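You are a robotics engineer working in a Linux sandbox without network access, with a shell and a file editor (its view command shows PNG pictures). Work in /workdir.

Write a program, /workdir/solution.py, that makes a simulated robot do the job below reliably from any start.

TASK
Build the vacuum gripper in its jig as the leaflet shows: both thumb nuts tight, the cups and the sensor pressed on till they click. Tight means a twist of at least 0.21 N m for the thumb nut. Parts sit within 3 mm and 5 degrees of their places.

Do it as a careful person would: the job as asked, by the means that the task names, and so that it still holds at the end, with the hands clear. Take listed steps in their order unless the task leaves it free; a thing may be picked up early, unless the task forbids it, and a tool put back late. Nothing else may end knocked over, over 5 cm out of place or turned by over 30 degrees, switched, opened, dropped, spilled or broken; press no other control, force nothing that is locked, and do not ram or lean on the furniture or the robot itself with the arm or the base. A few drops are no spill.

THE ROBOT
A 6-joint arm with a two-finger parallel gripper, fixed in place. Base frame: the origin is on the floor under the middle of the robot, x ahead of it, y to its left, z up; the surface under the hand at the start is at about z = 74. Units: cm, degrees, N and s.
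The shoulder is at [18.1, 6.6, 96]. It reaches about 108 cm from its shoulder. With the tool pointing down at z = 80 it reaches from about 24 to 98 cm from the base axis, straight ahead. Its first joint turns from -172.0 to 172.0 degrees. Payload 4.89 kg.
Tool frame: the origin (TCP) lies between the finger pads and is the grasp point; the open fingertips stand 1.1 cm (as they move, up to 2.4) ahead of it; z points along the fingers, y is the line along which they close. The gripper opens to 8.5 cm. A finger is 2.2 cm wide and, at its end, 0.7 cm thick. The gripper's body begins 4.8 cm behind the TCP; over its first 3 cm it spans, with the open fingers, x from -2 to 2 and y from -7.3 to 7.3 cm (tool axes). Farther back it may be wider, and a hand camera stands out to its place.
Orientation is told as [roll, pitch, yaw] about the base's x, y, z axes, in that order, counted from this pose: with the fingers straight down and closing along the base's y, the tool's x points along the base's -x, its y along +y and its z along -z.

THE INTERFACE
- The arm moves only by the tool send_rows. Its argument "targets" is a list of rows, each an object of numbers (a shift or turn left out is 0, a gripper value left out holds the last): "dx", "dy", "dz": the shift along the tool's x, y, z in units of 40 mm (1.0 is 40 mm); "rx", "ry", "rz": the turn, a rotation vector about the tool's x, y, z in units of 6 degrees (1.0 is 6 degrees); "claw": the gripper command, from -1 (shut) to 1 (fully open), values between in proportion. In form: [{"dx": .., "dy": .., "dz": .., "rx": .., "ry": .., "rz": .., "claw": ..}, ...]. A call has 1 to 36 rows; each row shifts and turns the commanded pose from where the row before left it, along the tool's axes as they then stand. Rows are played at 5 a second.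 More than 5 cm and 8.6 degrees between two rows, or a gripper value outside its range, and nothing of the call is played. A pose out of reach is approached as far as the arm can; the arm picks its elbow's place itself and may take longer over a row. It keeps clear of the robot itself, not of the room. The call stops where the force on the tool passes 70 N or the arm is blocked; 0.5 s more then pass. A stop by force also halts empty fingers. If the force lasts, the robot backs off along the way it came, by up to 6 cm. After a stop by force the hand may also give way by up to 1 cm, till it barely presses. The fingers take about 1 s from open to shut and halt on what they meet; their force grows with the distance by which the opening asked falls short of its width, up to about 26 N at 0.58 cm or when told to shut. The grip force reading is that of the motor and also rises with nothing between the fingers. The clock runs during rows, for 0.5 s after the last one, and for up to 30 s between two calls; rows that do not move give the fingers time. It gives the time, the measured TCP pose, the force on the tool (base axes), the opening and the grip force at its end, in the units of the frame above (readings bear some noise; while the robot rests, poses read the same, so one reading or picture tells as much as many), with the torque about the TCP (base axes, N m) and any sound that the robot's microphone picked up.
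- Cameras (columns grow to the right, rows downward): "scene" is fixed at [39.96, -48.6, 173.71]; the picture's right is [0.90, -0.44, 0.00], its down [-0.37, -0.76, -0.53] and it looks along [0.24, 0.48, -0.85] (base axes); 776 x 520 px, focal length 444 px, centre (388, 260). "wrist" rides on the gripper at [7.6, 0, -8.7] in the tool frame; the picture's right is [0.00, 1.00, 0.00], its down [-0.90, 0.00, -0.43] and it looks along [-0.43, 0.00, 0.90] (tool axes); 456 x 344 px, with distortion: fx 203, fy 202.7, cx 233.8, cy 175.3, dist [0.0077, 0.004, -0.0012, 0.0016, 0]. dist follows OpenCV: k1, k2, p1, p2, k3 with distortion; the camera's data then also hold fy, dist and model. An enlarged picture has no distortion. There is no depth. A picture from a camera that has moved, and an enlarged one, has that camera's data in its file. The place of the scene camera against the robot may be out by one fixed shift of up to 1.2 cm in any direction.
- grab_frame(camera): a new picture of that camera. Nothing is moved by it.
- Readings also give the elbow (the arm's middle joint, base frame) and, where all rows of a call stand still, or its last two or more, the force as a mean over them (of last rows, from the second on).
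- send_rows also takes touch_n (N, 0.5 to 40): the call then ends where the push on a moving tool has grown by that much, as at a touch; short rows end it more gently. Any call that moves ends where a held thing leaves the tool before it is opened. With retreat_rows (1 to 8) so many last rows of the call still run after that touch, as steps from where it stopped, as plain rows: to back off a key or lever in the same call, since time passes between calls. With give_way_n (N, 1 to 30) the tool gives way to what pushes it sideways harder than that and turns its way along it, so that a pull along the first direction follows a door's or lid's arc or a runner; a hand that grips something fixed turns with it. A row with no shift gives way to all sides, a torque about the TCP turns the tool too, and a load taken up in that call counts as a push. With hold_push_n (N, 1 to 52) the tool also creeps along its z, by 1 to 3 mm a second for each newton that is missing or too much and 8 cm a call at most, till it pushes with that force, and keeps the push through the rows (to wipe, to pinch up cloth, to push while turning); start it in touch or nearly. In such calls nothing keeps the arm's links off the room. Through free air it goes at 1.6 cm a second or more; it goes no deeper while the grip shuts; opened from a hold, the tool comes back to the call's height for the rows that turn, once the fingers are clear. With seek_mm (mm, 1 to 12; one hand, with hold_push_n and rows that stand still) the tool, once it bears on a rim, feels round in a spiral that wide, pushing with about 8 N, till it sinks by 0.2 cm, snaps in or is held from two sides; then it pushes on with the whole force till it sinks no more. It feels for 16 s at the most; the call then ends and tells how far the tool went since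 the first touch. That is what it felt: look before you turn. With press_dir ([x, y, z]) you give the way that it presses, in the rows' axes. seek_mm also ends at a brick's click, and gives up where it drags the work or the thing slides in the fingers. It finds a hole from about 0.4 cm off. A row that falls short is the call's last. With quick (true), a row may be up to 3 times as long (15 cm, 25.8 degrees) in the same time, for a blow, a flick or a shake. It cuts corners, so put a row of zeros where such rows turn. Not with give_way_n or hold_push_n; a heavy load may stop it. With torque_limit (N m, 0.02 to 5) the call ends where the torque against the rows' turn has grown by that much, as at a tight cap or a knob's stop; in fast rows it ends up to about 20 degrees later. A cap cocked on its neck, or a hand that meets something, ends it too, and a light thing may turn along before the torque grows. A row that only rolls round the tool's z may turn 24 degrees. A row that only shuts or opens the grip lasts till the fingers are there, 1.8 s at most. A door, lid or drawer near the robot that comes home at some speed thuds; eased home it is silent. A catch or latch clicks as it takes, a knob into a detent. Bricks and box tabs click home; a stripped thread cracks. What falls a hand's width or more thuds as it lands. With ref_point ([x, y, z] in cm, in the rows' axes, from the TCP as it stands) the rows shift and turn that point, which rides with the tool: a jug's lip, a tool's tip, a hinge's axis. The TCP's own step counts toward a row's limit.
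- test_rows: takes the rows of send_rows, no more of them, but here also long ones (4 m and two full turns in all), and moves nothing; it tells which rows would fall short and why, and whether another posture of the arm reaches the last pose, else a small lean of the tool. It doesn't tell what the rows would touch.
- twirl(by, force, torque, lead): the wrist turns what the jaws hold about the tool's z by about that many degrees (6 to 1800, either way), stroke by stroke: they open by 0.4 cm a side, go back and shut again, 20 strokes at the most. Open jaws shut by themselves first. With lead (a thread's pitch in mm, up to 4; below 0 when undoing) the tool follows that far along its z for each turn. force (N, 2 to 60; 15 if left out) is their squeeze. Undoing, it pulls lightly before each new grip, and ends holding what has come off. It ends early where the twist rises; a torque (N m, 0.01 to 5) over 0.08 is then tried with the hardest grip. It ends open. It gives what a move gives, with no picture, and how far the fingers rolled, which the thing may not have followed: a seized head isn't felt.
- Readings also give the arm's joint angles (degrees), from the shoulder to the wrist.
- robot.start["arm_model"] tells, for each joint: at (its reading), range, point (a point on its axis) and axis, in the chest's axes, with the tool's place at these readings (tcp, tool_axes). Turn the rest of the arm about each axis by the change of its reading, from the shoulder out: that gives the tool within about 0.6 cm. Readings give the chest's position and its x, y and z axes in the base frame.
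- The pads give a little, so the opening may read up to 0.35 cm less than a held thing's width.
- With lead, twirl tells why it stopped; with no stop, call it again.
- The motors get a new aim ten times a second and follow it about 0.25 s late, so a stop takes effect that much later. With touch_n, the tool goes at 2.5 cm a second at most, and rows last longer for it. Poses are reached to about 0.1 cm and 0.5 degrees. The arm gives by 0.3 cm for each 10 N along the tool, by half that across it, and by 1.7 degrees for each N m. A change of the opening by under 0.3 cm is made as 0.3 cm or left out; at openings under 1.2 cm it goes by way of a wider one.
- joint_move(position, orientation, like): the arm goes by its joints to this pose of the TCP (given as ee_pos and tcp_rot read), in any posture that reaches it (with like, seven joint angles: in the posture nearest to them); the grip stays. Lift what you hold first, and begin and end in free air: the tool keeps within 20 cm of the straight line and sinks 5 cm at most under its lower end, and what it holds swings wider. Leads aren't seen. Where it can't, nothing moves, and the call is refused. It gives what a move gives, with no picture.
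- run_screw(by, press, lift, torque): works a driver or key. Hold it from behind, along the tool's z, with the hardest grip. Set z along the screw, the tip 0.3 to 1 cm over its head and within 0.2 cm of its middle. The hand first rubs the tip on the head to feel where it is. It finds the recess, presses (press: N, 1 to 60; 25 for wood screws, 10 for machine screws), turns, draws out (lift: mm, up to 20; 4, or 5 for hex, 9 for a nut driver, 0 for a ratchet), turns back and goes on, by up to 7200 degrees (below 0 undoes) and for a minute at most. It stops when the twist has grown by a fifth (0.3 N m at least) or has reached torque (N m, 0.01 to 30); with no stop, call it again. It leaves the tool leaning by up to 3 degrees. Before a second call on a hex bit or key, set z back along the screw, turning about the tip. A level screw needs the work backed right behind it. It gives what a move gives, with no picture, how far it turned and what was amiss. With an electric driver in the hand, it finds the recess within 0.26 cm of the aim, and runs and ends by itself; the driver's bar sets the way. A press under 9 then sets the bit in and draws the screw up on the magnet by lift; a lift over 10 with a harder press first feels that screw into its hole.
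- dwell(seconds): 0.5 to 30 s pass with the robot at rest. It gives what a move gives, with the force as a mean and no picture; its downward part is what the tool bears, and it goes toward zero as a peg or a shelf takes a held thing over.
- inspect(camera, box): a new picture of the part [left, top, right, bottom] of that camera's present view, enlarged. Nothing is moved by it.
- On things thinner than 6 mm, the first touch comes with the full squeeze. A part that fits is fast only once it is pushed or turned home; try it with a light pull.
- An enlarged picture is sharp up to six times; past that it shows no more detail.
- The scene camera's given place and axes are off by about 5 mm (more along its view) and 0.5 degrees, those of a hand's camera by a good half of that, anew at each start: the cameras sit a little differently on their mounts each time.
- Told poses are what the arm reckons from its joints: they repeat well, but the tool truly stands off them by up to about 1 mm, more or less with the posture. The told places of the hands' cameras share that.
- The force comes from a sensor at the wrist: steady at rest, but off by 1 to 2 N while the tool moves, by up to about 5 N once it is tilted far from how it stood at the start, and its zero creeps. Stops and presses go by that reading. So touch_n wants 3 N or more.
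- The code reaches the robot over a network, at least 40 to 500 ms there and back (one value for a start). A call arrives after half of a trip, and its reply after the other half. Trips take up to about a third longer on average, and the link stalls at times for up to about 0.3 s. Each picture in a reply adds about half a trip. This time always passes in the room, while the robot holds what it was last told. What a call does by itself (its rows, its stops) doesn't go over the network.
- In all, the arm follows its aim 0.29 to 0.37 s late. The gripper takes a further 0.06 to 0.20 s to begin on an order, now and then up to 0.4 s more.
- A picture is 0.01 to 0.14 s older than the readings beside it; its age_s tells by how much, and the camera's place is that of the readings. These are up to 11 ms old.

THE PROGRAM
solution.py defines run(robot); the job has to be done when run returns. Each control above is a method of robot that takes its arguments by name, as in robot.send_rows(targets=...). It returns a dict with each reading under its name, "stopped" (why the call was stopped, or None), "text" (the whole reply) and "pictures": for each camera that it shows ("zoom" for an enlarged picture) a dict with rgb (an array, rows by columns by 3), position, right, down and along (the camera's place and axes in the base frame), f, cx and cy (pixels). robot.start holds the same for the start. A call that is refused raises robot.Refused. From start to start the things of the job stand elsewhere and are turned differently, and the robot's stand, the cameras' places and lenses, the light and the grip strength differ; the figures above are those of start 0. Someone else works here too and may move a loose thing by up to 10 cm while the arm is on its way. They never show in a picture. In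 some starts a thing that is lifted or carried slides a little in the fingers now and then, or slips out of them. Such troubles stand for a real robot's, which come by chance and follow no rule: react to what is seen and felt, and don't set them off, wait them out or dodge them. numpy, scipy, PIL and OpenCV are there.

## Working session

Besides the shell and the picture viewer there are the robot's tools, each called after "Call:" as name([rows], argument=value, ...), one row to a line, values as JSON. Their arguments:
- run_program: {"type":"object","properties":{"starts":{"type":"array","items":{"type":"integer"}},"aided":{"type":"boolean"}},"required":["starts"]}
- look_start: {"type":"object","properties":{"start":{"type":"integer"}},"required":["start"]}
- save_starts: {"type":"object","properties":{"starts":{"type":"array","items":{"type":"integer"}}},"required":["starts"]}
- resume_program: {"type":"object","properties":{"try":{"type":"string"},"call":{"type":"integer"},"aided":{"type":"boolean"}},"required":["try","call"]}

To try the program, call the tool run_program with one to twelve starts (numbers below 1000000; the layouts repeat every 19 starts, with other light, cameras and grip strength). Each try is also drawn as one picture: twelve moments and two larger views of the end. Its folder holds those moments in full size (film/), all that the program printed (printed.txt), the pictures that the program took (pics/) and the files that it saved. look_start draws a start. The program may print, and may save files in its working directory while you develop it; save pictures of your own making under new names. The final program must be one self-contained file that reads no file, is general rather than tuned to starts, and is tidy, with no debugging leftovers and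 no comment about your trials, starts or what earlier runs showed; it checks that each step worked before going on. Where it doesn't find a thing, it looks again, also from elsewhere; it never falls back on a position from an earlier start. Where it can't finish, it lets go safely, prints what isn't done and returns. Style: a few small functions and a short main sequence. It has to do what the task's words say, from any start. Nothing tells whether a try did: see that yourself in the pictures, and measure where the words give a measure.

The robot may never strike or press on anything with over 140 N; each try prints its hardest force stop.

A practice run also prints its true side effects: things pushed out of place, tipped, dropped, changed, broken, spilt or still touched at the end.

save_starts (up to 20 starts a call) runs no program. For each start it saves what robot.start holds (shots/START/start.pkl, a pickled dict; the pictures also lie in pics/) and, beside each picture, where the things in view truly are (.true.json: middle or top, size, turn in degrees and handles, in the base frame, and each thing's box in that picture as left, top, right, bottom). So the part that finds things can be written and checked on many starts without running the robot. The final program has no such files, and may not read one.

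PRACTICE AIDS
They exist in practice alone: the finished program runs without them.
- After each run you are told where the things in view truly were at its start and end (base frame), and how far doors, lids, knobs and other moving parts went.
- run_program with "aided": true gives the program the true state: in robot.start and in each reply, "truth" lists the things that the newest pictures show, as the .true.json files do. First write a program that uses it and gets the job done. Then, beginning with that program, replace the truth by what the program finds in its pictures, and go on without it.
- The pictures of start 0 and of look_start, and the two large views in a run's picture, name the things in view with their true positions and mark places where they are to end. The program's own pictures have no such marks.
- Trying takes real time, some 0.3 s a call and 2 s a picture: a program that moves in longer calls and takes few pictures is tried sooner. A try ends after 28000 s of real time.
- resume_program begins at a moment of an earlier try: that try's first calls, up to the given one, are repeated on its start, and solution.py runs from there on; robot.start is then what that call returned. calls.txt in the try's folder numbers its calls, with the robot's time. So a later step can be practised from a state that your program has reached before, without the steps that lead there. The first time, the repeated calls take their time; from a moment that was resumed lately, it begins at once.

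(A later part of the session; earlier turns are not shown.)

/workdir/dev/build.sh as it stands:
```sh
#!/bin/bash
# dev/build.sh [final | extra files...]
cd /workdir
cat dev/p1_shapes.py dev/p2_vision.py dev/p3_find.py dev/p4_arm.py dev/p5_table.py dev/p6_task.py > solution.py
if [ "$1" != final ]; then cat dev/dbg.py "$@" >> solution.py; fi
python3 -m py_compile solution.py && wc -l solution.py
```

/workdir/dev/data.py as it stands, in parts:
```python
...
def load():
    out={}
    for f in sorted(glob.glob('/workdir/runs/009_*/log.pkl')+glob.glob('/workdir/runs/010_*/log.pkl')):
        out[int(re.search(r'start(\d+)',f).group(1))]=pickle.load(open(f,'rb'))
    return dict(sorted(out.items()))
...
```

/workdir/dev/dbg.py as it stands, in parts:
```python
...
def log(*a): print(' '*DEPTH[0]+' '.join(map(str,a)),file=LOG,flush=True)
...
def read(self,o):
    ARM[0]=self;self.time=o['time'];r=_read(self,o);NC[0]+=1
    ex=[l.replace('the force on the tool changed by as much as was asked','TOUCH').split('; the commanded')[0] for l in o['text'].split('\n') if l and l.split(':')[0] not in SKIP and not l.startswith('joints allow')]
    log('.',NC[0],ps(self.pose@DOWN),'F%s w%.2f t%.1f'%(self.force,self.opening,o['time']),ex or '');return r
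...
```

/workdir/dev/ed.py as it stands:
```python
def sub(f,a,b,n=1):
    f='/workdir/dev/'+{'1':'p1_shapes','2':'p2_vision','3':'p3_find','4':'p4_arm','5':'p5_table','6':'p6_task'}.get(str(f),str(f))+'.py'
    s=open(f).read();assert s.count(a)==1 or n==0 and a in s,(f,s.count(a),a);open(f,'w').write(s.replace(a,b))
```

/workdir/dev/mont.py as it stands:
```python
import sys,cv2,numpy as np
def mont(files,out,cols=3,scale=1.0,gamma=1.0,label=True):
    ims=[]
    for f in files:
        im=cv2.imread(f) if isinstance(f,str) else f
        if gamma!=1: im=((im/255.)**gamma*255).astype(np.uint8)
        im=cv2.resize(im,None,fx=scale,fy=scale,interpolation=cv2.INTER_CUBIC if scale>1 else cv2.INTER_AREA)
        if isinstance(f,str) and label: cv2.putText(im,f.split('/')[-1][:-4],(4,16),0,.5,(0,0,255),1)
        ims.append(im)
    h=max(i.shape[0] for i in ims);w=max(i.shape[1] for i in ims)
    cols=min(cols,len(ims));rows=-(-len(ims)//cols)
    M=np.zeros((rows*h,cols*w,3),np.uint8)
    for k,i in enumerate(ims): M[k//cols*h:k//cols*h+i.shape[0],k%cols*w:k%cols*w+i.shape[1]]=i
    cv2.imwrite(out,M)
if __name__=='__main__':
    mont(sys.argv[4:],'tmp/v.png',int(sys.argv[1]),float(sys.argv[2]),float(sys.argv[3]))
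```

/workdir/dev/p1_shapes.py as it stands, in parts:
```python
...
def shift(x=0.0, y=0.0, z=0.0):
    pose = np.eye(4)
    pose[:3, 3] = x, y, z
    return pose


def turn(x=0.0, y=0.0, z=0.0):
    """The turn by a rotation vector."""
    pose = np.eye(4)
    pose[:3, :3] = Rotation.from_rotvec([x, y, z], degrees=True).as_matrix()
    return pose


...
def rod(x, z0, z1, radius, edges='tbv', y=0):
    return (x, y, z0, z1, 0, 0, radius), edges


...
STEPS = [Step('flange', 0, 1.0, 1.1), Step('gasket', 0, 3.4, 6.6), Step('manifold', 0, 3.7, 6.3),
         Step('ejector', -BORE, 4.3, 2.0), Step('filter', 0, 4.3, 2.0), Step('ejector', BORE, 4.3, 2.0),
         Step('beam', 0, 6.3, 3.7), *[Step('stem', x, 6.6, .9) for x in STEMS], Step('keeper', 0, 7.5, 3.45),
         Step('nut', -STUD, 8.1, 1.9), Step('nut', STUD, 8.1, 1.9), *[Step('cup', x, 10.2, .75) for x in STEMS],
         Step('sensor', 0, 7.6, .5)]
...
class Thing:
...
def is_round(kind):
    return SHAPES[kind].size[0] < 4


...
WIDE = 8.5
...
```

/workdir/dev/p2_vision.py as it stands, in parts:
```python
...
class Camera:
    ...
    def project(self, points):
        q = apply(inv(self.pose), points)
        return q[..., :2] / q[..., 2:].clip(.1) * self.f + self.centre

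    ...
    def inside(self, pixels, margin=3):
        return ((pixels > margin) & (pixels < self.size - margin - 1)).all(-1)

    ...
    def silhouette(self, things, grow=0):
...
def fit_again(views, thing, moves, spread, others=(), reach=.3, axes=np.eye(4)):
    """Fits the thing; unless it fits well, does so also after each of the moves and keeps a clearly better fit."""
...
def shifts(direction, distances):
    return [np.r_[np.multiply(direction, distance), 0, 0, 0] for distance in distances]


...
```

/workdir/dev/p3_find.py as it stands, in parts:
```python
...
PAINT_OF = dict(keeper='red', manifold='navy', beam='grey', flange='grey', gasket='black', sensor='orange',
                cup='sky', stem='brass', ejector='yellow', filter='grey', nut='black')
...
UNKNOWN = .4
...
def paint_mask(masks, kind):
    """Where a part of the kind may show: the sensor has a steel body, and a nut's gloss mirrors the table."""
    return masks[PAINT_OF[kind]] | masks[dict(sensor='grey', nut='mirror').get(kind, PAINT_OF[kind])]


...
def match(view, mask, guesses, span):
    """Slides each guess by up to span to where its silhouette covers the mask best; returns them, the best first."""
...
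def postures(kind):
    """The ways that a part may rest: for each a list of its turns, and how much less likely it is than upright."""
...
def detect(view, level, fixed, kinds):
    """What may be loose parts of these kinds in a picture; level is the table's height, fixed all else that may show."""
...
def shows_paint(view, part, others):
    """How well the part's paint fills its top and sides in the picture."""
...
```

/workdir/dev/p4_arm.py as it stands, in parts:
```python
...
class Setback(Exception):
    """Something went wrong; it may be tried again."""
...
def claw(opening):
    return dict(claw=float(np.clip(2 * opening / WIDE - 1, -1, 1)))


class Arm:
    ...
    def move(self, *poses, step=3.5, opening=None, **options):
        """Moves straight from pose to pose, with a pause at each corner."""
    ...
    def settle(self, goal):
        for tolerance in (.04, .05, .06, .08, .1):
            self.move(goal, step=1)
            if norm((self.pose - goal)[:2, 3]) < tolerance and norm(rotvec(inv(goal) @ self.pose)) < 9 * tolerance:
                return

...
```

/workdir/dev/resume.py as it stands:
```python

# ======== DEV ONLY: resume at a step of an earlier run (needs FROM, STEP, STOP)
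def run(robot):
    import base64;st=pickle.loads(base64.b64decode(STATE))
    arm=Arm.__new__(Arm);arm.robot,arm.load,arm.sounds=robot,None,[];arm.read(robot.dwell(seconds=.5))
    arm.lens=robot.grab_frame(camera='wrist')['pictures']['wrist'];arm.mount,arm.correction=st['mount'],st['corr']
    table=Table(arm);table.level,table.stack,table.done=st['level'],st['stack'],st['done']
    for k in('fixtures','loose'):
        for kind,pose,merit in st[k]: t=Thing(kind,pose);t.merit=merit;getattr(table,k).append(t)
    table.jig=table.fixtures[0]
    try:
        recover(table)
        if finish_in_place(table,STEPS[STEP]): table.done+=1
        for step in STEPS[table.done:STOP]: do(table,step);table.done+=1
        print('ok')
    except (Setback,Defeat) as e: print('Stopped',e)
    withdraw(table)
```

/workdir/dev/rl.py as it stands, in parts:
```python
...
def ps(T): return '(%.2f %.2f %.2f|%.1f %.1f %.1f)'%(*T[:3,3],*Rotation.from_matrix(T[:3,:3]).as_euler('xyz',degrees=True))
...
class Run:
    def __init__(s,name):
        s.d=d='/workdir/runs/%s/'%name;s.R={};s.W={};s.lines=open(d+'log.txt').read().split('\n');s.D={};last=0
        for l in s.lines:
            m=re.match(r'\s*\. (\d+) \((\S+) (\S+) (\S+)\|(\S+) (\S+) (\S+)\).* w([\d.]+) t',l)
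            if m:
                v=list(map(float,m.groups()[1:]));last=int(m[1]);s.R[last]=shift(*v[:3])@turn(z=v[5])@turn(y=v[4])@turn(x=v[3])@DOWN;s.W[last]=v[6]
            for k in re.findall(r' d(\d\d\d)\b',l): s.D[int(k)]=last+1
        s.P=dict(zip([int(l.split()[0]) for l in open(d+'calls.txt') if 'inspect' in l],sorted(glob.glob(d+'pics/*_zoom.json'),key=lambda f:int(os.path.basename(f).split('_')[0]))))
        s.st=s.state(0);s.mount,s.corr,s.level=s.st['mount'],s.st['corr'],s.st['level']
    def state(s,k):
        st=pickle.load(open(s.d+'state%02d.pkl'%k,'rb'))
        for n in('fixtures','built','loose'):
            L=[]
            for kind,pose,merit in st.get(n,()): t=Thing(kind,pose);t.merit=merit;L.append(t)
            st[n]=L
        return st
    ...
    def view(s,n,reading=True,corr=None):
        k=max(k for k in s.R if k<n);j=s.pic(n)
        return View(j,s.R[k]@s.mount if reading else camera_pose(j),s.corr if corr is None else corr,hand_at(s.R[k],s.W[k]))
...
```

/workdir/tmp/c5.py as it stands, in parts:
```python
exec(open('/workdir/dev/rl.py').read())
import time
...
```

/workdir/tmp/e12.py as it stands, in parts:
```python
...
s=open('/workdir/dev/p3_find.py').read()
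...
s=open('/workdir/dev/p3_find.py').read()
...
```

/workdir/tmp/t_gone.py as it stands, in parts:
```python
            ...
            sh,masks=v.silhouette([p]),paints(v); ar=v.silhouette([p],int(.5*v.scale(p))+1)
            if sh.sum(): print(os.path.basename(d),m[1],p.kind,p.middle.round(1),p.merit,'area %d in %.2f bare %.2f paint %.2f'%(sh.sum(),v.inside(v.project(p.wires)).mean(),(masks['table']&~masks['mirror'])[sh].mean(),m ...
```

View /workdir/tmp/v.png

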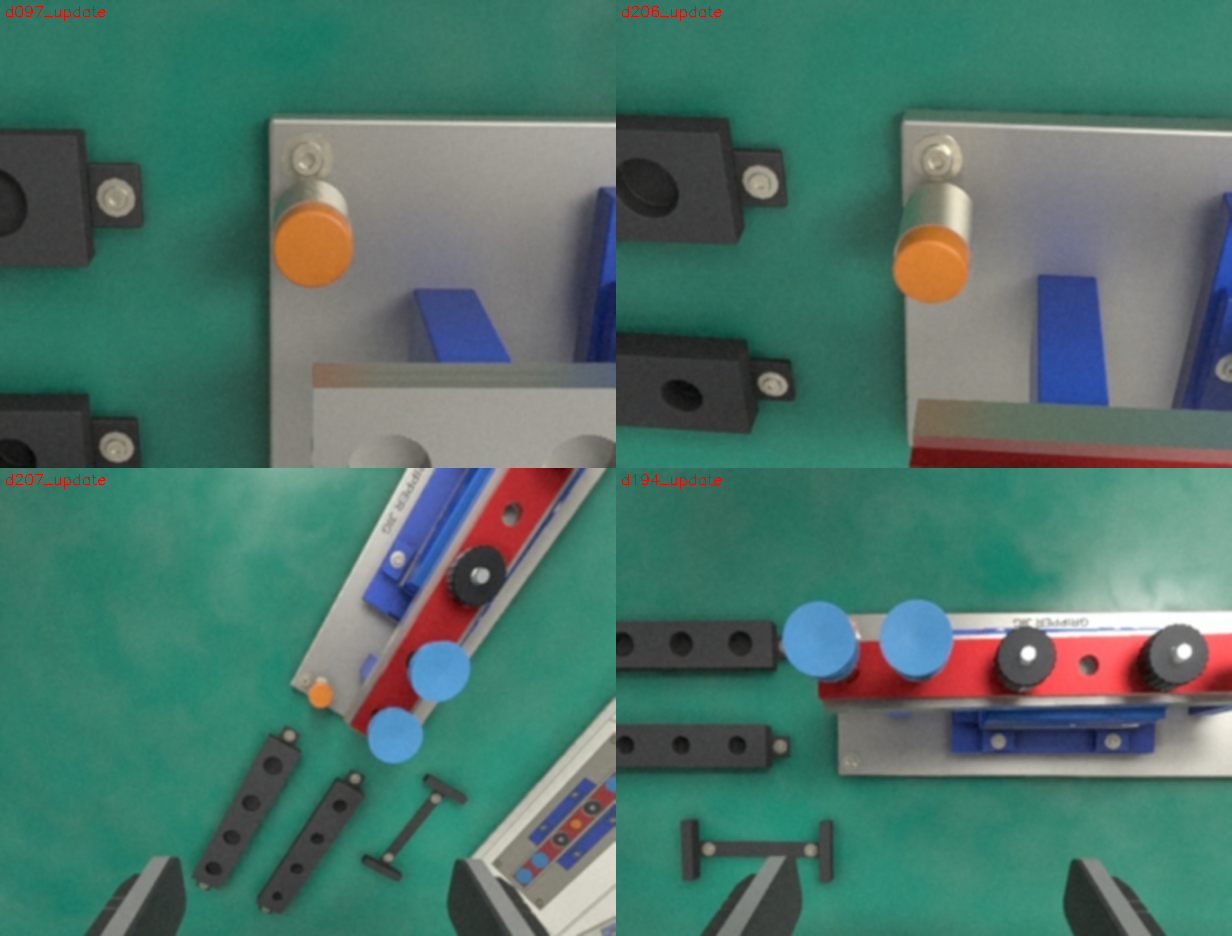

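```bash
cd /workdir; sed -n '305,372p' runs/020_start59/log.txt | cut -c1-190
```

```text
 . 142 (67.06 -16.21 86.79|-0.0 0.2 89.7) F[-0.1  0.1  0.4] w2.46 t243.5 
 > seen_at_seat  ejector@1.7 True t244 r330
  . 143 (67.11 -17.41 88.76|0.2 -0.2 90.1) F[-0.5 -0.3  0.3] w2.46 t244.4 
  fit sight_stack stack 0.70 d [ 0.01 -0.01 -0.  ] [-0.  -0.   0.6] (67.04 -17.97 74.06|-0.0 0.0 90.0) d075
  fit seen_at_seat ejector 0.47 d [-0.01  0.    0.05] [-0. -0. -0.] (67.03 -16.27 78.41|-0.0 0.0 90.0) d076
  < shows_paint 0.98
  . 145 (67.02 -15.13 88.79|0.0 -0.2 -90.0) F[-0.1 -0.4  0.9] w2.46 t250.4 
  fit sight_stack stack 0.75 d [-0.    0.04  0.  ] [-0.  -0.  -0.1] (67.04 -17.92 74.06|-0.0 0.0 89.9) d077
  fit seen_at_seat ejector 0.45 d [-0.01 -0.   -0.  ] [0. 0. 0.] (67.04 -16.23 78.36|0.0 -0.0 89.9) d078
  < shows_paint 0.98
  < shows_paint 0.81
 > recover  t250 r336
  . 147 (67.02 -15.12 88.79|0.0 -0.2 -90.0) F[ 0.  -0.3  0.6] w3.63 t252.2 
  . 148 (67.03 -15.13 93.76|0.0 -0.2 -90.0) F[-0.2 -0.3  0.3] w3.63 t254.0 
  . 149 (67.00 -15.13 94.73|0.0 -0.2 -90.0) F[-0.6 -0.1  0.5] w3.63 t254.9 
  . 150 (69.50 -15.13 94.99|0.3 0.1 0.1) F[-0.6 -0.3  0.7] w8.46 t258.1 
  fit fit_propped keeper 0.82 d [ 0.81 -0.95 -1.12] [-2.1 28.7 -0.5] (80.16 -38.66 74.65|-4.2 0.8 92.5) d079
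  fit fit_propped keeper 0.82 d [ 0.06 -0.07 -0.09] [-0.4 -0.6 -0.2] (80.22 -38.74 74.57|-4.9 1.2 92.3) d080
  update d081 + cup(57.57 -12.08 74.06|0.0 0.0 0.0) m1.99 cup(58.45 -25.58 74.06|0.0 -0.0 -0.0) m1.93 ejector(66.66 -16.04 80.36|-0.0 -0.0 -0.0) m1.54 - 
 > finish_in_place  ejector@1.7 t258 r346
  > seen_at_seat  ejector@1.7 t258 r346
   . 152 (67.06 -17.42 88.72|-0.3 -0.1 89.8) F[-0.2 -0.1  0.6] w8.46 t264.9 
   fit sight_stack stack 0.67 d [ 0.08 -0.06 -0.  ] [-0.  -0.   0.2] (67.12 -17.99 74.06|-0.0 0.0 90.1) d082
   fit seen_at_seat ejector 0.93 d [ 0.03 -0.01  0.14] [ 0.1  0.1 -0. ] (67.14 -16.30 78.50|0.1 -0.1 90.1) d083
   < shows_paint 1.00
   . 154 (67.11 -15.11 88.78|-0.3 -0.1 -90.1) F[-0.6 -0.2  0.5] w8.46 t270.9 
   fit sight_stack stack 0.73 d [-0.07  0.04 -0.  ] [-0.  -0.  -0.1] (67.05 -17.95 74.06|-0.0 0.0 89.9) d084
   fit seen_at_seat ejector 0.43 d [-0. -0.  0.] [0. 0. 0.] (67.05 -16.25 78.36|0.0 -0.0 89.9) d085
   < shows_paint 0.98
   < shows_paint 0.82
 < finish_in_place False
 < plan_grasp G(66.66 -16.04 84.83|0.0 -0.0 75.0) o2.5 True s0.84
 > examine  ejector(66.66 -16.04 80.36|-0.0 -0.0 -0.0) m1.54 75.00 t271 r357
  . 156 (67.17 -14.00 94.03|-0.2 -0.1 75.0) F[-0.1 -0.2  0.5] w8.46 t277.0 
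  update d086 + ejector(66.85 -16.67 80.36|0.0 0.0 -0.0) m1.67 - 
 < examine ejector(66.85 -16.67 80.36|0.0 0.0 -0.0) m1.67 
 < plan_grasp G(66.85 -16.67 84.83|0.0 -0.0 75.0) o2.5 True s0.86
 > take  ejector(66.85 -16.67 80.36|0.0 0.0 -0.0) m1.67  t277 r362
  < plan_grasp G(66.85 -16.67 84.83|0.0 -0.0 75.0) o2.5 True s0.86
  . 158 (66.83 -16.76 88.00|0.0 -0.0 75.0) F[-0.2 -0.6  1. ] w2.54 t279.1 
  fit measure ejector 0.54 d [ 0.21  0.37 -0.11] [-0.6 -0.3  0. ] (67.07 -16.32 80.25|-0.6 -0.3 0.0) d087
  fit fit_propped ejector 0.83 d [ 0.03  0.06 -1.75] [ 2.3 -0.3 -0. ] (67.11 -16.19 78.50|1.7 -0.6 -0.0) d088
  fit fit_propped ejector 0.83 d [-0.   -0.01  0.  ] [-0.2  0.1 -0. ] (67.11 -16.21 78.51|1.5 -0.5 -0.0) d089
  fit measure ejector 0.83 d [ 0.  0. -0.] [-0.  0.  0.] (67.11 -16.21 78.50|1.5 -0.5 -0.0) d090
  < is_upside_down True
 !! take Setback('there is no room to take the ejector')
 > recover  t279 r369
  . 160 (66.84 -16.74 88.04|-0.1 0.2 74.9) F[ 0.  -0.4  0.8] w3.71 t285.3 
  . 161 (66.81 -16.72 93.00|-0.1 0.2 74.9) F[-0.3  0.3  0.5] w3.71 t287.1 
  . 162 (66.80 -16.73 94.04|-0.1 0.2 74.9) F[-0.3 -0.3  0.1] w3.71 t288.0 
  . 163 (69.34 -16.78 94.88|0.0 0.1 0.1) F[-0.8 -0.4  0.6] w8.50 t290.7 
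  fit fit_propped keeper 0.67 d [ 0.56 -0.98 -0.52] [0.  9.4 0.3] (80.33 -38.58 74.54|9.4 -0.5 93.3) d091
  fit fit_propped keeper 0.70 d [ 0.02 -0.15 -0.02] [-1.3 -0.4 -0.8] (80.35 -38.73 74.52|9.0 0.8 92.5) d092
  fit fit_propped beam 0.67 d [ 0.02 -0.08 -0.01] [-1.4 -1.9 -0.7] (79.68 7.16 74.05|-1.9 1.5 91.1) d093
  fit fit_propped beam 0.67 d [-0.01 -0.01  0.02] [-0.1  0.1 -0.1] (79.66 7.14 74.07|-1.8 1.6 91.0) d094
  update d095 + cup(57.55 -12.10 74.06|0.0 0.0 0.0) m2.04 - 
 > finish_in_place  ejector@1.7 t291 r383
  > seen_at_seat  ejector@1.7 t291 r383
   . 165 (67.04 -17.34 88.81|0.0 -0.2 89.9) F[-0.3 -0.1  1.2] w8.50 t300.7 
   fit sight_stack stack 0.65 d [ 0.04 -0.01 -0.  ] [-0.  -0.   0.2] (67.08 -17.96 74.06|-0.0 0.0 90.1) d096
   fit seen_at_seat ejector 0.82 d [ 0.02 -0.    0.03] [0.  0.1 0. ] (67.10 -16.27 78.39|0.1 -0.0 90.1) d097
   < shows_paint 1.00
   . 167 (67.05 -15.15 88.84|0.2 -0.3 -90.1) F[-0.4 -0.4  0.7] w8.50 t306.6 
   fit sight_stack stack 0.72 d [-0.04  0.01 -0.  ] [-0.  -0.  -0.2] (67.04 -17.95 74.06|-0.0 0.0 89.9) d098
   fit seen_at_seat ejector 0.87 d [ 0.05 -0.01  0.02] [0.  0.1 0. ] (67.10 -16.26 78.37|0.1 -0.0 89.9) d099
   < shows_paint 1.00
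   < shows_paint 0.88
  < seen_at_seat ejector(67.10 -16.26 78.37|0.1 -0.0 89.9) m0.00
```

```bash
cd /workdir; sed -n '470,530p' runs/020_start65/log.txt | cut -c1-230
```

```text
  < plan_grasp G(55.12 -37.22 77.83|0.0 -0.0 -0.0) o2.5 True s1.20
  . 215 (55.14 -37.18 81.04|-0.4 -0.1 0.1) F[0.7 0.  0.4] w2.44 t374.5 
  fit measure stem 0.82 d [-0.02  0.04 -0.01] [-0. -0. -0.] (55.10 -37.18 73.90|-0.0 -0.0 -0.0) d116
  < plan_grasp G(55.10 -37.18 77.82|0.0 -0.0 -0.0) o2.5 True s1.20
  . 217 (55.14 -37.16 81.04|0.0 0.3 0.1) F[ 0.4 -0.2  0. ] w2.44 t376.3 
  . 218 (55.04 -37.18 77.85|0.3 -0.1 0.1) F[ 0.9 -0.2  0.9] w2.44 t378.5 
  . 219 (55.04 -37.17 77.85|0.3 -0.1 0.1) F[ 0.8 -0.5  0.9] w1.20 t380.1 
  fit sight_load stem 0.97 d [0.02 0.01 0.01] [ 0.1 -0.1 -0. ] (55.08 -37.15 73.90|0.2 -0.1 -0.0) d117
  . 221 (55.04 -37.16 79.81|0.3 -0.1 0.1) F[ 0.5 -0.1 -0.7] w1.20 t381.7 
 < take True
 > line_up  stem@8.2 t382 r458
  . 222 (61.25 0.09 79.84|0.0 -0.0 89.3) F[ 0.5 -0.5 -0.4] w1.12 t385.4 
  . 223 (72.17 0.07 87.55|0.3 0.3 89.7) F[-1.1  0.3  2.7] w0.81 t387.9 
  fit sight_load stem 0.38 d [ 0.01 -0.01  0.79] [ 0. -0.  0.] (72.15 0.07 82.81|0.2 0.3 89.7) d118
  fit sight_stack stack 0.56 d [ 0.07 -0.04 -0.  ] [-0.   0.  -0.3] (72.09 -8.15 73.94|0.0 0.0 89.3) d119
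  . 225 (72.41 0.02 87.42|-0.4 -0.2 89.2) F[ 2.1  0.5 21.2] w0.84 t389.8 
  . 226 (72.49 -0.05 87.32|-0.6 0.3 89.2) F[ 7.4  1.3 35.5] w0.84 t390.9 
  . 227 (72.22 -0.03 87.24|-0.0 0.2 89.7) F[ 6.7  0.2 50.6] w0.92 t391.9 
 > lower  stem@8.2 t392 r473
  < height 1.96
  . 228 (72.37 -0.02 87.00|0.3 0.1 89.7) F[-2.4  0.1 -0.7] w0.81 t393.4 ['stopped in row 4: TOUCH']
  < height 1.72
  . 229 (72.36 -0.04 86.56|-0.1 0.2 89.7) F[-5.1  1.3 12.8] w0.81 t394.8 
  < height 1.28
  . 230 (72.35 -0.05 86.58|-0.1 0.1 89.7) F[-1.7  0.9  3. ] w0.81 t395.9 
  < height 1.30
  < height 1.30
  < height 1.30
  . 231 (72.34 -0.05 86.58|-0.1 0.1 89.7) F[-0.3  0.6  1.2] w0.81 t397.2 ['stopped in row 3: TOUCH']
  < height 1.30
  . 232 (72.35 -0.06 86.57|-0.1 -0.0 89.7) F[-3.3  2.1  9.6] w0.81 t398.6 
  < height 1.29
  . 233 (72.37 -0.30 86.57|-0.1 -0.2 88.8) F[-0.9  3.7  6. ] w0.81 t415.7 ['the tool went since the first touch: [0.0, -0.24, 0.01]']
  . 234 (72.29 -0.33 86.60|-0.1 -0.3 89.8) F[0.9 2.  0. ] w0.81 t416.7 
  < height 1.32
  < height 1.32
 !! lower Setback('the stem does not go in')
 > recover  t417 r544
  . 235 (72.28 -0.39 91.53|-0.1 -0.2 89.8) F[ 0.5  0.1 -1.1] w0.81 t418.6 
  . 236 (72.26 -0.34 92.53|-0.1 -0.2 89.8) F[ 0.7  0.1 -1. ] w0.81 t419.7 
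  fit sight_load stem 0.53 d [-0.02  0.03  0.92] [-0. -0.  0.] (72.24 -0.27 86.87|-0.2 -0.2 89.8) d120
  > put_down  t420 r551
    < plan_grasp G(58.96 -0.06 77.83|0.0 -0.0 -0.0) o2.5 True s1.20
   < plan_rest (59.00 -0.11 79.56|179.9 -0.0 -90.2)
   . 238 (59.00 -0.19 81.64|0.0 0.5 89.8) F[ 0.9 -0.1  0. ] w0.81 t423.0 
   . 239 (59.04 -0.15 80.12|0.1 -0.0 89.8) F[0.6 0.3 0.4] w0.81 t425.1 ['stopped in row 8: TOUCH']
   . 240 (59.04 -0.15 80.12|0.0 -0.0 89.8) F[0.4 0.2 0. ] w1.96 t426.6 
   . 241 (58.98 -0.11 83.30|0.0 -0.0 89.8) F[ 0.4 -0.3 -1.1] w1.96 t428.1 
 > finish_in_place  stem@8.2 t428 r559
  > seen_at_seat  stem@8.2 t428 r559
   . 242 (72.22 -1.78 92.18|0.1 -0.0 89.8) F[ 0.4  0.8 -0.8] w1.96 t429.9 
   fit sight_stack stack 0.58 d [-0.14 -0.01  0.  ] [ 0.   0.  -1.2] (71.95 -8.16 73.94|0.0 0.0 88.2) d121
   fit seen_at_seat stem 0.31 d [-0.   -0.    0.74] [ 0.  0. -0.] (72.21 0.03 81.27|0.0 -0.0 88.2) d122
   < shows_paint 0.00
   . 244 (72.23 1.86 92.16|-0.3 -0.1 -90.0) F[ 0.3 -0.4 -0.8] w1.96 t436.0 
   fit sight_stack stack 0.57 d [-0.03  0.08  0.  ] [ 0.   0.  -0.1] (71.92 -8.08 73.94|0.0 0.0 88.1) d123
   fit seen_at_seat stem 0.22 d [-0.01 -0.    0.01] [-0.   0.1  0. ] (72.18 0.11 80.54|0.1 0.0 88.1) d124
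   < shows_paint 0.00
   < shows_paint 0.00
 < finish_in_place False
 < plan_grasp G(84.48 -11.39 77.83|-0.0 -0.0 -45.0) o2.5 True s1.15
```

```bash
cd /workdir; R=runs/020_start59; python3 dev/mont.py 3 .62 1 $R/d075* $R/d076* $R/d078* $R/d082* $R/d083* $R/d085*; grep -h "fit seen_at_seat" runs/020_*/log.txt | awk '{k=$3; n[k]++; s[k]=s[k]" "$4} END{for(k in n) print k, s[k]}' | cut -c1-260; grep -h "^ *corr" runs/020_*/log.txt | cut -c1-110
```

```text
flange  0.78 0.86 0.91 0.80 0.92 0.91 0.91 0.87
nut  0.87 0.92 0.87 0.82 0.24 0.22 0.89 0.90 0.84 0.88 0.78 0.92 0.85 0.87 0.87 0.82 0.83 0.88
beam  0.88 0.86 0.95 0.88 0.91 0.93 0.95 0.84
ejector  0.87 0.47 0.45 0.93 0.43 0.82 0.87 0.87 0.86 0.91 0.89 0.74 0.82 0.87 0.89 0.92 0.89 0.92 0.88 0.86 0.96
gasket  0.91 0.81 0.89 0.88 0.83 0.91 0.88 0.94
sensor  0.81 0.86 0.81 0.83 0.85 0.82 0.82
cup  0.88 0.89 0.86 0.86 0.85 0.88 0.88 0.89 0.83 0.90 0.84 0.86 0.87 0.88 0.86 0.92 0.85 0.82 0.83 0.88 0.76 0.80 0.85 0.85 0.81 0.86 0.29 0.28 0.82 0.88 0.86 0.85 0.87 0.86
filter  0.89 0.93 0.96 0.89 0.89 0.96 0.96 0.89
manifold  0.89 0.95 0.91 0.90 0.91 0.94 0.95 0.92
keeper  0.94 0.96 0.95 0.97 0.94 0.98 0.98 0.95
stem  0.86 0.84 0.89 0.90 0.84 0.80 0.83 0.87 0.91 0.20 0.18 0.86 0.83 0.89 0.84 0.77 0.80 0.81 0.84 0.81 0.83 0.92 0.86 0.84 0.88 0.88 0.89 0.88 0.31 0.22 0.76 0.28 0.25 0.89 0.80 0.87 0.86 0.87
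corr (0.41 0.07 -0.62|-0.1 0.3 0.2) jig (67.01 -17.98 74.06|0.0 0.0 89.8) leaflet (86.21 -18.90 74.00|-0.0 -61
corr (-0.03 -0.42 -0.03|0.3 0.2 0.4) jig (72.03 -7.93 74.06|-0.0 0.0 89.9) leaflet (89.78 -18.45 74.00|-0.0 -6
corr (-0.16 -0.32 -0.54|0.2 -0.1 -0.4) jig (76.99 11.99 74.01|-0.0 -0.0 90.1) leaflet (96.84 11.74 74.00|0.0 -
corr (-0.21 0.05 0.24|0.2 0.5 0.0) jig (76.99 11.96 73.98|-0.0 -0.0 89.5) leaflet (95.35 14.84 74.00|0.0 -61.0
corr (-0.03 -0.43 0.14|0.0 -0.4 0.4) jig (82.06 -3.02 74.06|-0.0 0.0 89.9) leaflet (101.05 2.42 74.00|0.0 -61.
corr (-0.05 0.01 -0.02|0.1 -0.2 0.3) jig (72.02 -2.98 73.92|-0.0 -0.0 89.5) leaflet (91.10 -3.68 74.00|0.0 -61
corr (-0.18 -0.25 -1.00|0.0 -0.0 0.4) jig (71.96 -8.06 73.94|0.0 0.0 89.7) leaflet (90.56 -15.11 73.99|0.0 -61
corr (-0.10 0.01 -0.07|0.0 -0.3 -0.1) jig (72.00 -7.99 73.99|-0.0 -0.0 89.6) leaflet (89.72 -7.63 74.00|0.0 -6
```

View /workdir/tmp/v.png

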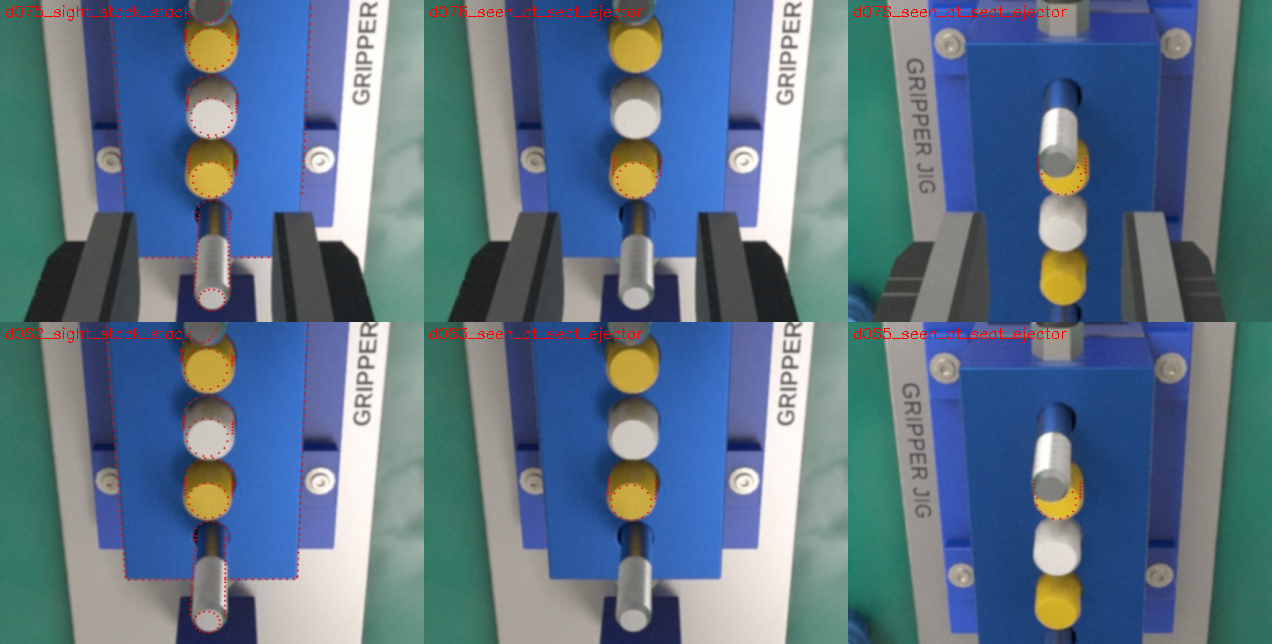

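```bash
cd /workdir; cat > tmp/t_seat.py <<'E'
import sys;sys.path.insert(0,'dev')
exec(open('dev/rl.py').read())
def P(s):
    v=list(map(float,re.findall(r'-?\d+\.\d+',s)));return shift(*v[:3])@turn(z=v[5])@turn(y=v[4])@turn(x=v[3])
for name in sys.argv[1:]:
    r=Run(name);st=r.state(0);done=-1;out=[]
    for l in r.lines:
        if l.startswith('> do'): done+=1
        if '> seen_at_seat' in l: views=[]
        if 'fit sight_stack' in l: stack=P(l[l.index('('):])
        if 'fit seen_at_seat' in l:
            d=int(re.findall(r' d(\d\d\d)\b',l)[0]);views.append(r.view(r.D[d]));step=STEPS[done]
            if not is_round(step.kind): continue
            fixed=st['fixtures']+[Thing(s.kind,stack@shift(s.x,0,s.z)) for s in STEPS[:done]]
            res=[float(l.split()[3])]
            lifts=shifts([0,0,1],np.arange(.4,step.entry+.4,.4));aside=shifts([1,0,0],(-.1,.1))+shifts([0,1,0],(-.1,.1))
            for moves,sp in ((lifts,.1),(lifts+aside,.04),(lifts+aside,.1)):
                part=Thing(step.kind,stack@shift(step.x,0,step.z))
                res.append(fit_again(views,part,moves,[sp,sp,.3,.5,.5,.3],fixed,.25))
            if min(res)<.75: print(name,step.kind,d,len(views),np.array(res),'dz %.2f'%(part.pose[2,3]-stack[2,3]-step.z),'paint %.2f'%min(shows_paint(v,part,fixed) for v in views))
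E
python3 tmp/t_seat.py 020_start59 020_start61 020_start65 020_start63 014_start39 014_start55
```

```text
020_start59 ejector 76 1 [0.47 0.93 0.71 0.93] dz 0.22 paint 0.98
020_start59 ejector 78 2 [0.45 0.88 0.81 0.88] dz 0.05 paint 0.91
020_start59 ejector 85 2 [0.43 0.88 0.84 0.88] dz 0.03 paint 0.92
020_start61 stem 97 1 [0.2 0.2 0.2 0.2] dz 0.01 paint 0.00
020_start61 stem 99 2 [0.18 0.18 0.19 0.18] dz -0.03 paint 0.00
020_start61 nut 136 1 [0.24 0.35 0.25 0.35] dz 1.69 paint 0.01
020_start61 nut 138 2 [0.22 0.27 0.27 0.27] dz -0.06 paint 0.00
020_start65 stem 122 1 [0.31 0.22 0.26 0.22] dz -0.05 paint 0.00
020_start65 stem 124 2 [0.22 0.27 0.23 0.27] dz 0.79 paint 0.00
020_start65 stem 137 1 [0.28 0.31 0.28 0.31] dz -0.03 paint 0.00
020_start65 stem 139 2 [0.25 0.17 0.24 0.17] dz -0.22 paint 0.00
020_start65 cup 197 1 [0.29 0.37 0.4  0.37] dz -0.07 paint 0.00
020_start65 cup 199 2 [0.28 0.27 0.28 0.27] dz 0.08 paint 0.00
014_start39 stem 102 1 [0.17 0.21 0.15 0.21] dz -0.05 paint 0.00
014_start39 stem 104 2 [0.28 0.28 0.28 0.28] dz -0.01 paint 0.00
014_start39 stem 114 1 [0.25 0.26 0.24 0.26] dz -0.03 paint 0.00
014_start39 stem 116 2 [0.28 0.21 0.19 0.3 ] dz -0.02 paint 0.00
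014_start55 cup 135 1 [0.36 0.41 0.39 0.41] dz 0.01 paint 0.00
014_start55 cup 137 2 [0.33 0.34 0.34 0.34] dz -0.00 paint 0.00
```

```bash
cd /workdir; python3 - <<'E'
import re,glob,collections
D=collections.defaultdict(list)
for f in glob.glob('runs/020_*/log.txt')+glob.glob('runs/014_*/log.txt'):
    kind=None;w=None;hold=None
    for l in open(f):
        m=re.match(r'\s*\. \d+ .* w([\d.]+) t',l)
        if m:
            w=float(m[1])
            if hold and w>0.3 and w<hold[1]+.5: hold[2]=min(hold[2],w)
            elif hold: D[hold[0]].append(round(hold[1]-hold[2],2));hold=None
        m=re.search(r'fit sight_load (\w+)',l)
        if m and not hold: hold=[m[1],w,w]
        if '> press_home' in l and hold: D[hold[0]].append(round(hold[1]-hold[2],2));hold=None
for k,v in D.items(): print(k,len(v),sorted(v)[-6:])
E
grep -h "fit sight_load" runs/020_*/log.txt | awk '{k=$3; s[k]=s[k]" "$4} END{for(k in s) print k, s[k]}' | python3 -c "
import sys
for l in sys.stdin:
    k,*v=l.split();print(k,len(v),sorted(v)[:8])"
```

```text
flange 14 [0.0, 0.0, 0.0, 0.0, 0.0, 0.0]
gasket 12 [0.0, 0.0, 0.0, 0.0, 0.0, 0.0]
manifold 12 [0.0, 0.0, 0.0, 0.0, 0.0, 0.0]
ejector 26 [0.0, 0.0, 0.0, 0.0, 0.0, 0.0]
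filter 11 [0.0, 0.0, 0.0, 0.0, 0.0, 0.0]
beam 12 [0.0, 0.0, 0.0, 0.0, 0.0, 0.0]
stem 50 [0.0, 0.0, 0.0, 0.0, 0.04, 0.39]
keeper 13 [0.0, 0.0, 0.0, 0.0, 0.0, 0.0]
nut 26 [0.03, 0.04, 0.04, 0.04, 0.04, 0.13]
cup 51 [0.0, 0.0, 0.04, 0.04, 0.39, 0.76]
sensor 10 [0.0, 0.0, 0.0, 0.0, 0.0, 0.0]
flange 17 ['0.48', '0.73', '0.74', '0.75', '0.76', '0.78', '0.78', '0.82']
nut 34 ['0.63', '0.66', '0.67', '0.68', '0.68', '0.68', '0.69', '0.69']
beam 17 ['0.88', '0.92', '0.93', '0.93', '0.94', '0.94', '0.95', '0.96']
ejector 36 ['0.67', '0.69', '0.70', '0.70', '0.73', '0.75', '0.76', '0.80']
gasket 16 ['0.83', '0.83', '0.84', '0.85', '0.85', '0.86', '0.87', '0.87']
sensor 14 ['0.57', '0.58', '0.58', '0.62', '0.63', '0.65', '0.67', '0.72']
cup 72 ['0.18', '0.23', '0.71', '0.74', '0.75', '0.76', '0.76', '0.77']
filter 16 ['0.86', '0.87', '0.90', '0.90', '0.90', '0.92', '0.92', '0.92']
manifold 17 ['0.93', '0.94', '0.94', '0.95', '0.95', '0.95', '0.96', '0.96']
keeper 18 ['0.91', '0.93', '0.94', '0.94', '0.94', '0.95', '0.96', '0.96']
stem 70 ['0.38', '0.53', '0.84', '0.85', '0.86', '0.86', '0.87', '0.88']
```

```bash
cd /workdir; cat > tmp/e.py <<'E'
import sys;sys.path.insert(0,'dev')
from ed import sub
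sub(4,"""            load, before = self.load, self.opening
""","")
sub(4,"""            if load and (lost or self.opening < before - .45):
                self.load = None if lost else load
                raise Setback(f'the {load.kind} slipped')
""","""            if self.load and (lost or self.opening < self.span - .25):
                kind, self.load, self.span = self.load.kind, None if lost else self.load, self.opening
                raise Setback(f'the {kind} slipped')
""")
sub(4,"""        self.read(self.robot.send_rows(targets=[claw(opening)]))
""","""        self.span = self.read(self.robot.send_rows(targets=[claw(opening)]))['width']
""")
sub(4,'''load is the part in the fingers, posed in the tool frame."""''','''

    load is the part in the fingers, posed in the tool frame; span is the opening with which they took it."""''')
sub(4,'''in terms of poses. 
''','''in terms of poses.
''')
sub(4,"self.robot, self.load, self.sounds = robot, None, []","self.robot, self.load, self.span, self.sounds = robot, None, WIDE, []")
sub(4,"""    def settle(self, goal):
        for tolerance in (.04, .05, .06, .08, .1):
            self.move(goal, step=1)
""","""    def settle(self, goal):
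        \"\"\"Goes to a pose near by as exactly as the arm can.\"\"\"
        for tolerance in (.04, .05, .06, .08, .1):
            if not self.move(goal, step=.5, touch_n=8):
                raise Setback('something is in the way')
""")
sub(5,"shifts([0, 0, 1], (.25, .5, .75, 1)), [.05","shifts([0, 0, 1], np.arange(.25, 2.1, .25)), [.05")
sub(6,"[.04, .04, .3, .5, .5, .3], table.fixed, .25)","[.1, .1, .3, .5, .5, .3], table.fixed, .25)")
# sensor on the jig's plate
sub(1,"""    sensor=[rod(0, 0, .55, .45, ''), rod(0, .55, 2.43, .9), rod(0, 2.43, 3.05, .85, 'tv')],
""","""    sensor=[rod(0, 0, .55, .45, ''), rod(0, .55, 2.43, .9), SENSOR_CAP],
    sensor_cap=[SENSOR_CAP],
""")
sub(1,"NEST = [box","SENSOR_CAP = rod(0, 2.43, 3.05, .85, 'tv')\nNEST = [box")
sub(3,"def match(view, mask, guesses, span):\n    \"\"\"Slides each guess by up to span to where its silhouette covers the mask best; returns them, the best first.\"\"\"",
"def match(view, mask, guesses, span, shown=None):\n    \"\"\"Slides each guess by up to span to where it, or its piece that is shown, covers the mask best; the best first.\"\"\"")
sub(3,"above.silhouette([guess])[slide","above.silhouette([Thing(shown or guess.kind, guess.pose)])[slide")
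sub(3,"""    for z, (turns, doubt) in itertools.product(levels, postures(kind)):
""","""    pieces = [kind] + ['sensor_cap'] * (kind == 'sensor' and top > level)
    for z, (turns, doubt), shown in itertools.product(levels, postures(kind), pieces):
""")
sub(3,"for rotation in turns], span)\n","for rotation in turns], span, shown)\n")
sub(3,"""        mask = np.where(unknown, UNKNOWN, paint_mask(masks, kind))
""","""        mask = np.where(unknown, UNKNOWN, masks[PAINT_OF[kind]] | paint_mask(masks, kind) & ~view.silhouette(fixed))
""")
E
python3 tmp/e.py; sed -i 's/arm.robot,arm.load,arm.sounds=robot,None,\[\]/arm.robot,arm.load,arm.sounds,arm.span=robot,None,[],8.5/' dev/resume.py
cat > tmp/t_sen.py <<'E'
exec(open('dev/rl.py').read())
r=Run('020_start66')
for d,k in ((97,7),(206,18),(207,18),(203,18),(195,18),(196,18),(186,18),(187,18),(31,0)):
    st=r.state(k);fixed=st['fixtures']+[Thing(s.kind,st['stack']@shift(s.x,0,s.z)) for s in STEPS[:k]]
    calls=[c for c in r.P if c<=r.D[d]]
    v=r.view(max(calls))
    print(d,[(ps(p.pose),round(p.merit,2)) for p in detect(v,r.level,fixed,{'sensor'})], v.inside(v.project(np.array([68.7,-21.5,77.9]))))
E
python3 tmp/t_sen.py
```

```text
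Traceback (most recent call last):
  File "/workdir/tmp/t_sen.py", line 7, in <module>
    print(d,[(ps(p.pose),round(p.merit,2)) for p in detect(v,r.level,fixed,{'sensor'})], v.inside(v.project(np.array([68.7,-21.5,77.9]))))
                                                    ~~~~~~^^^^^^^^^^^^^^^^^^^^^^^^^^^^
  File "<string>", line 585, in detect
  File "<string>", line 545, in identify
TypeError: can't multiply sequence by non-int of type 'numpy.bool'
```

```bash
cd /workdir; python3 - <<'E'
import sys;sys.path.insert(0,'dev')
from ed import sub
sub(3,"pieces = [kind] + ['sensor_cap'] * (kind == 'sensor' and top > level)","pieces = (kind, 'sensor_cap') if kind == 'sensor' and top > level else (kind,)")
E
python3 tmp/t_sen.py; grep -n "\] \*\|) \* (" dev/p*.py | grep "\[.*\] \* (" 
```

```text
97 [('(68.72 -21.49 74.89|-0.0 0.0 -0.0)', np.float64(1.89))] True
206 [('(68.70 -21.50 74.89|0.0 -0.0 -0.0)', np.float64(1.88))] True
207 [('(68.69 -21.52 74.89|-0.0 0.0 -0.0)', np.float64(1.85))] True
203 [] False
195 [] False
196 [('(68.68 -21.45 74.89|0.0 -0.0 -0.0)', np.float64(1.84))] True
186 [] False
187 [] False
31 [] False
dev/p3_find.py:67:        return [([np.eye(4)], 0), (lying, .1)] + [([turn(x=180)], .08)] * (kind in ('cup', 'nut', 'sensor'))
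```

```bash
cd /workdir; dev/build.sh
```

```text
1583 solution.py
```

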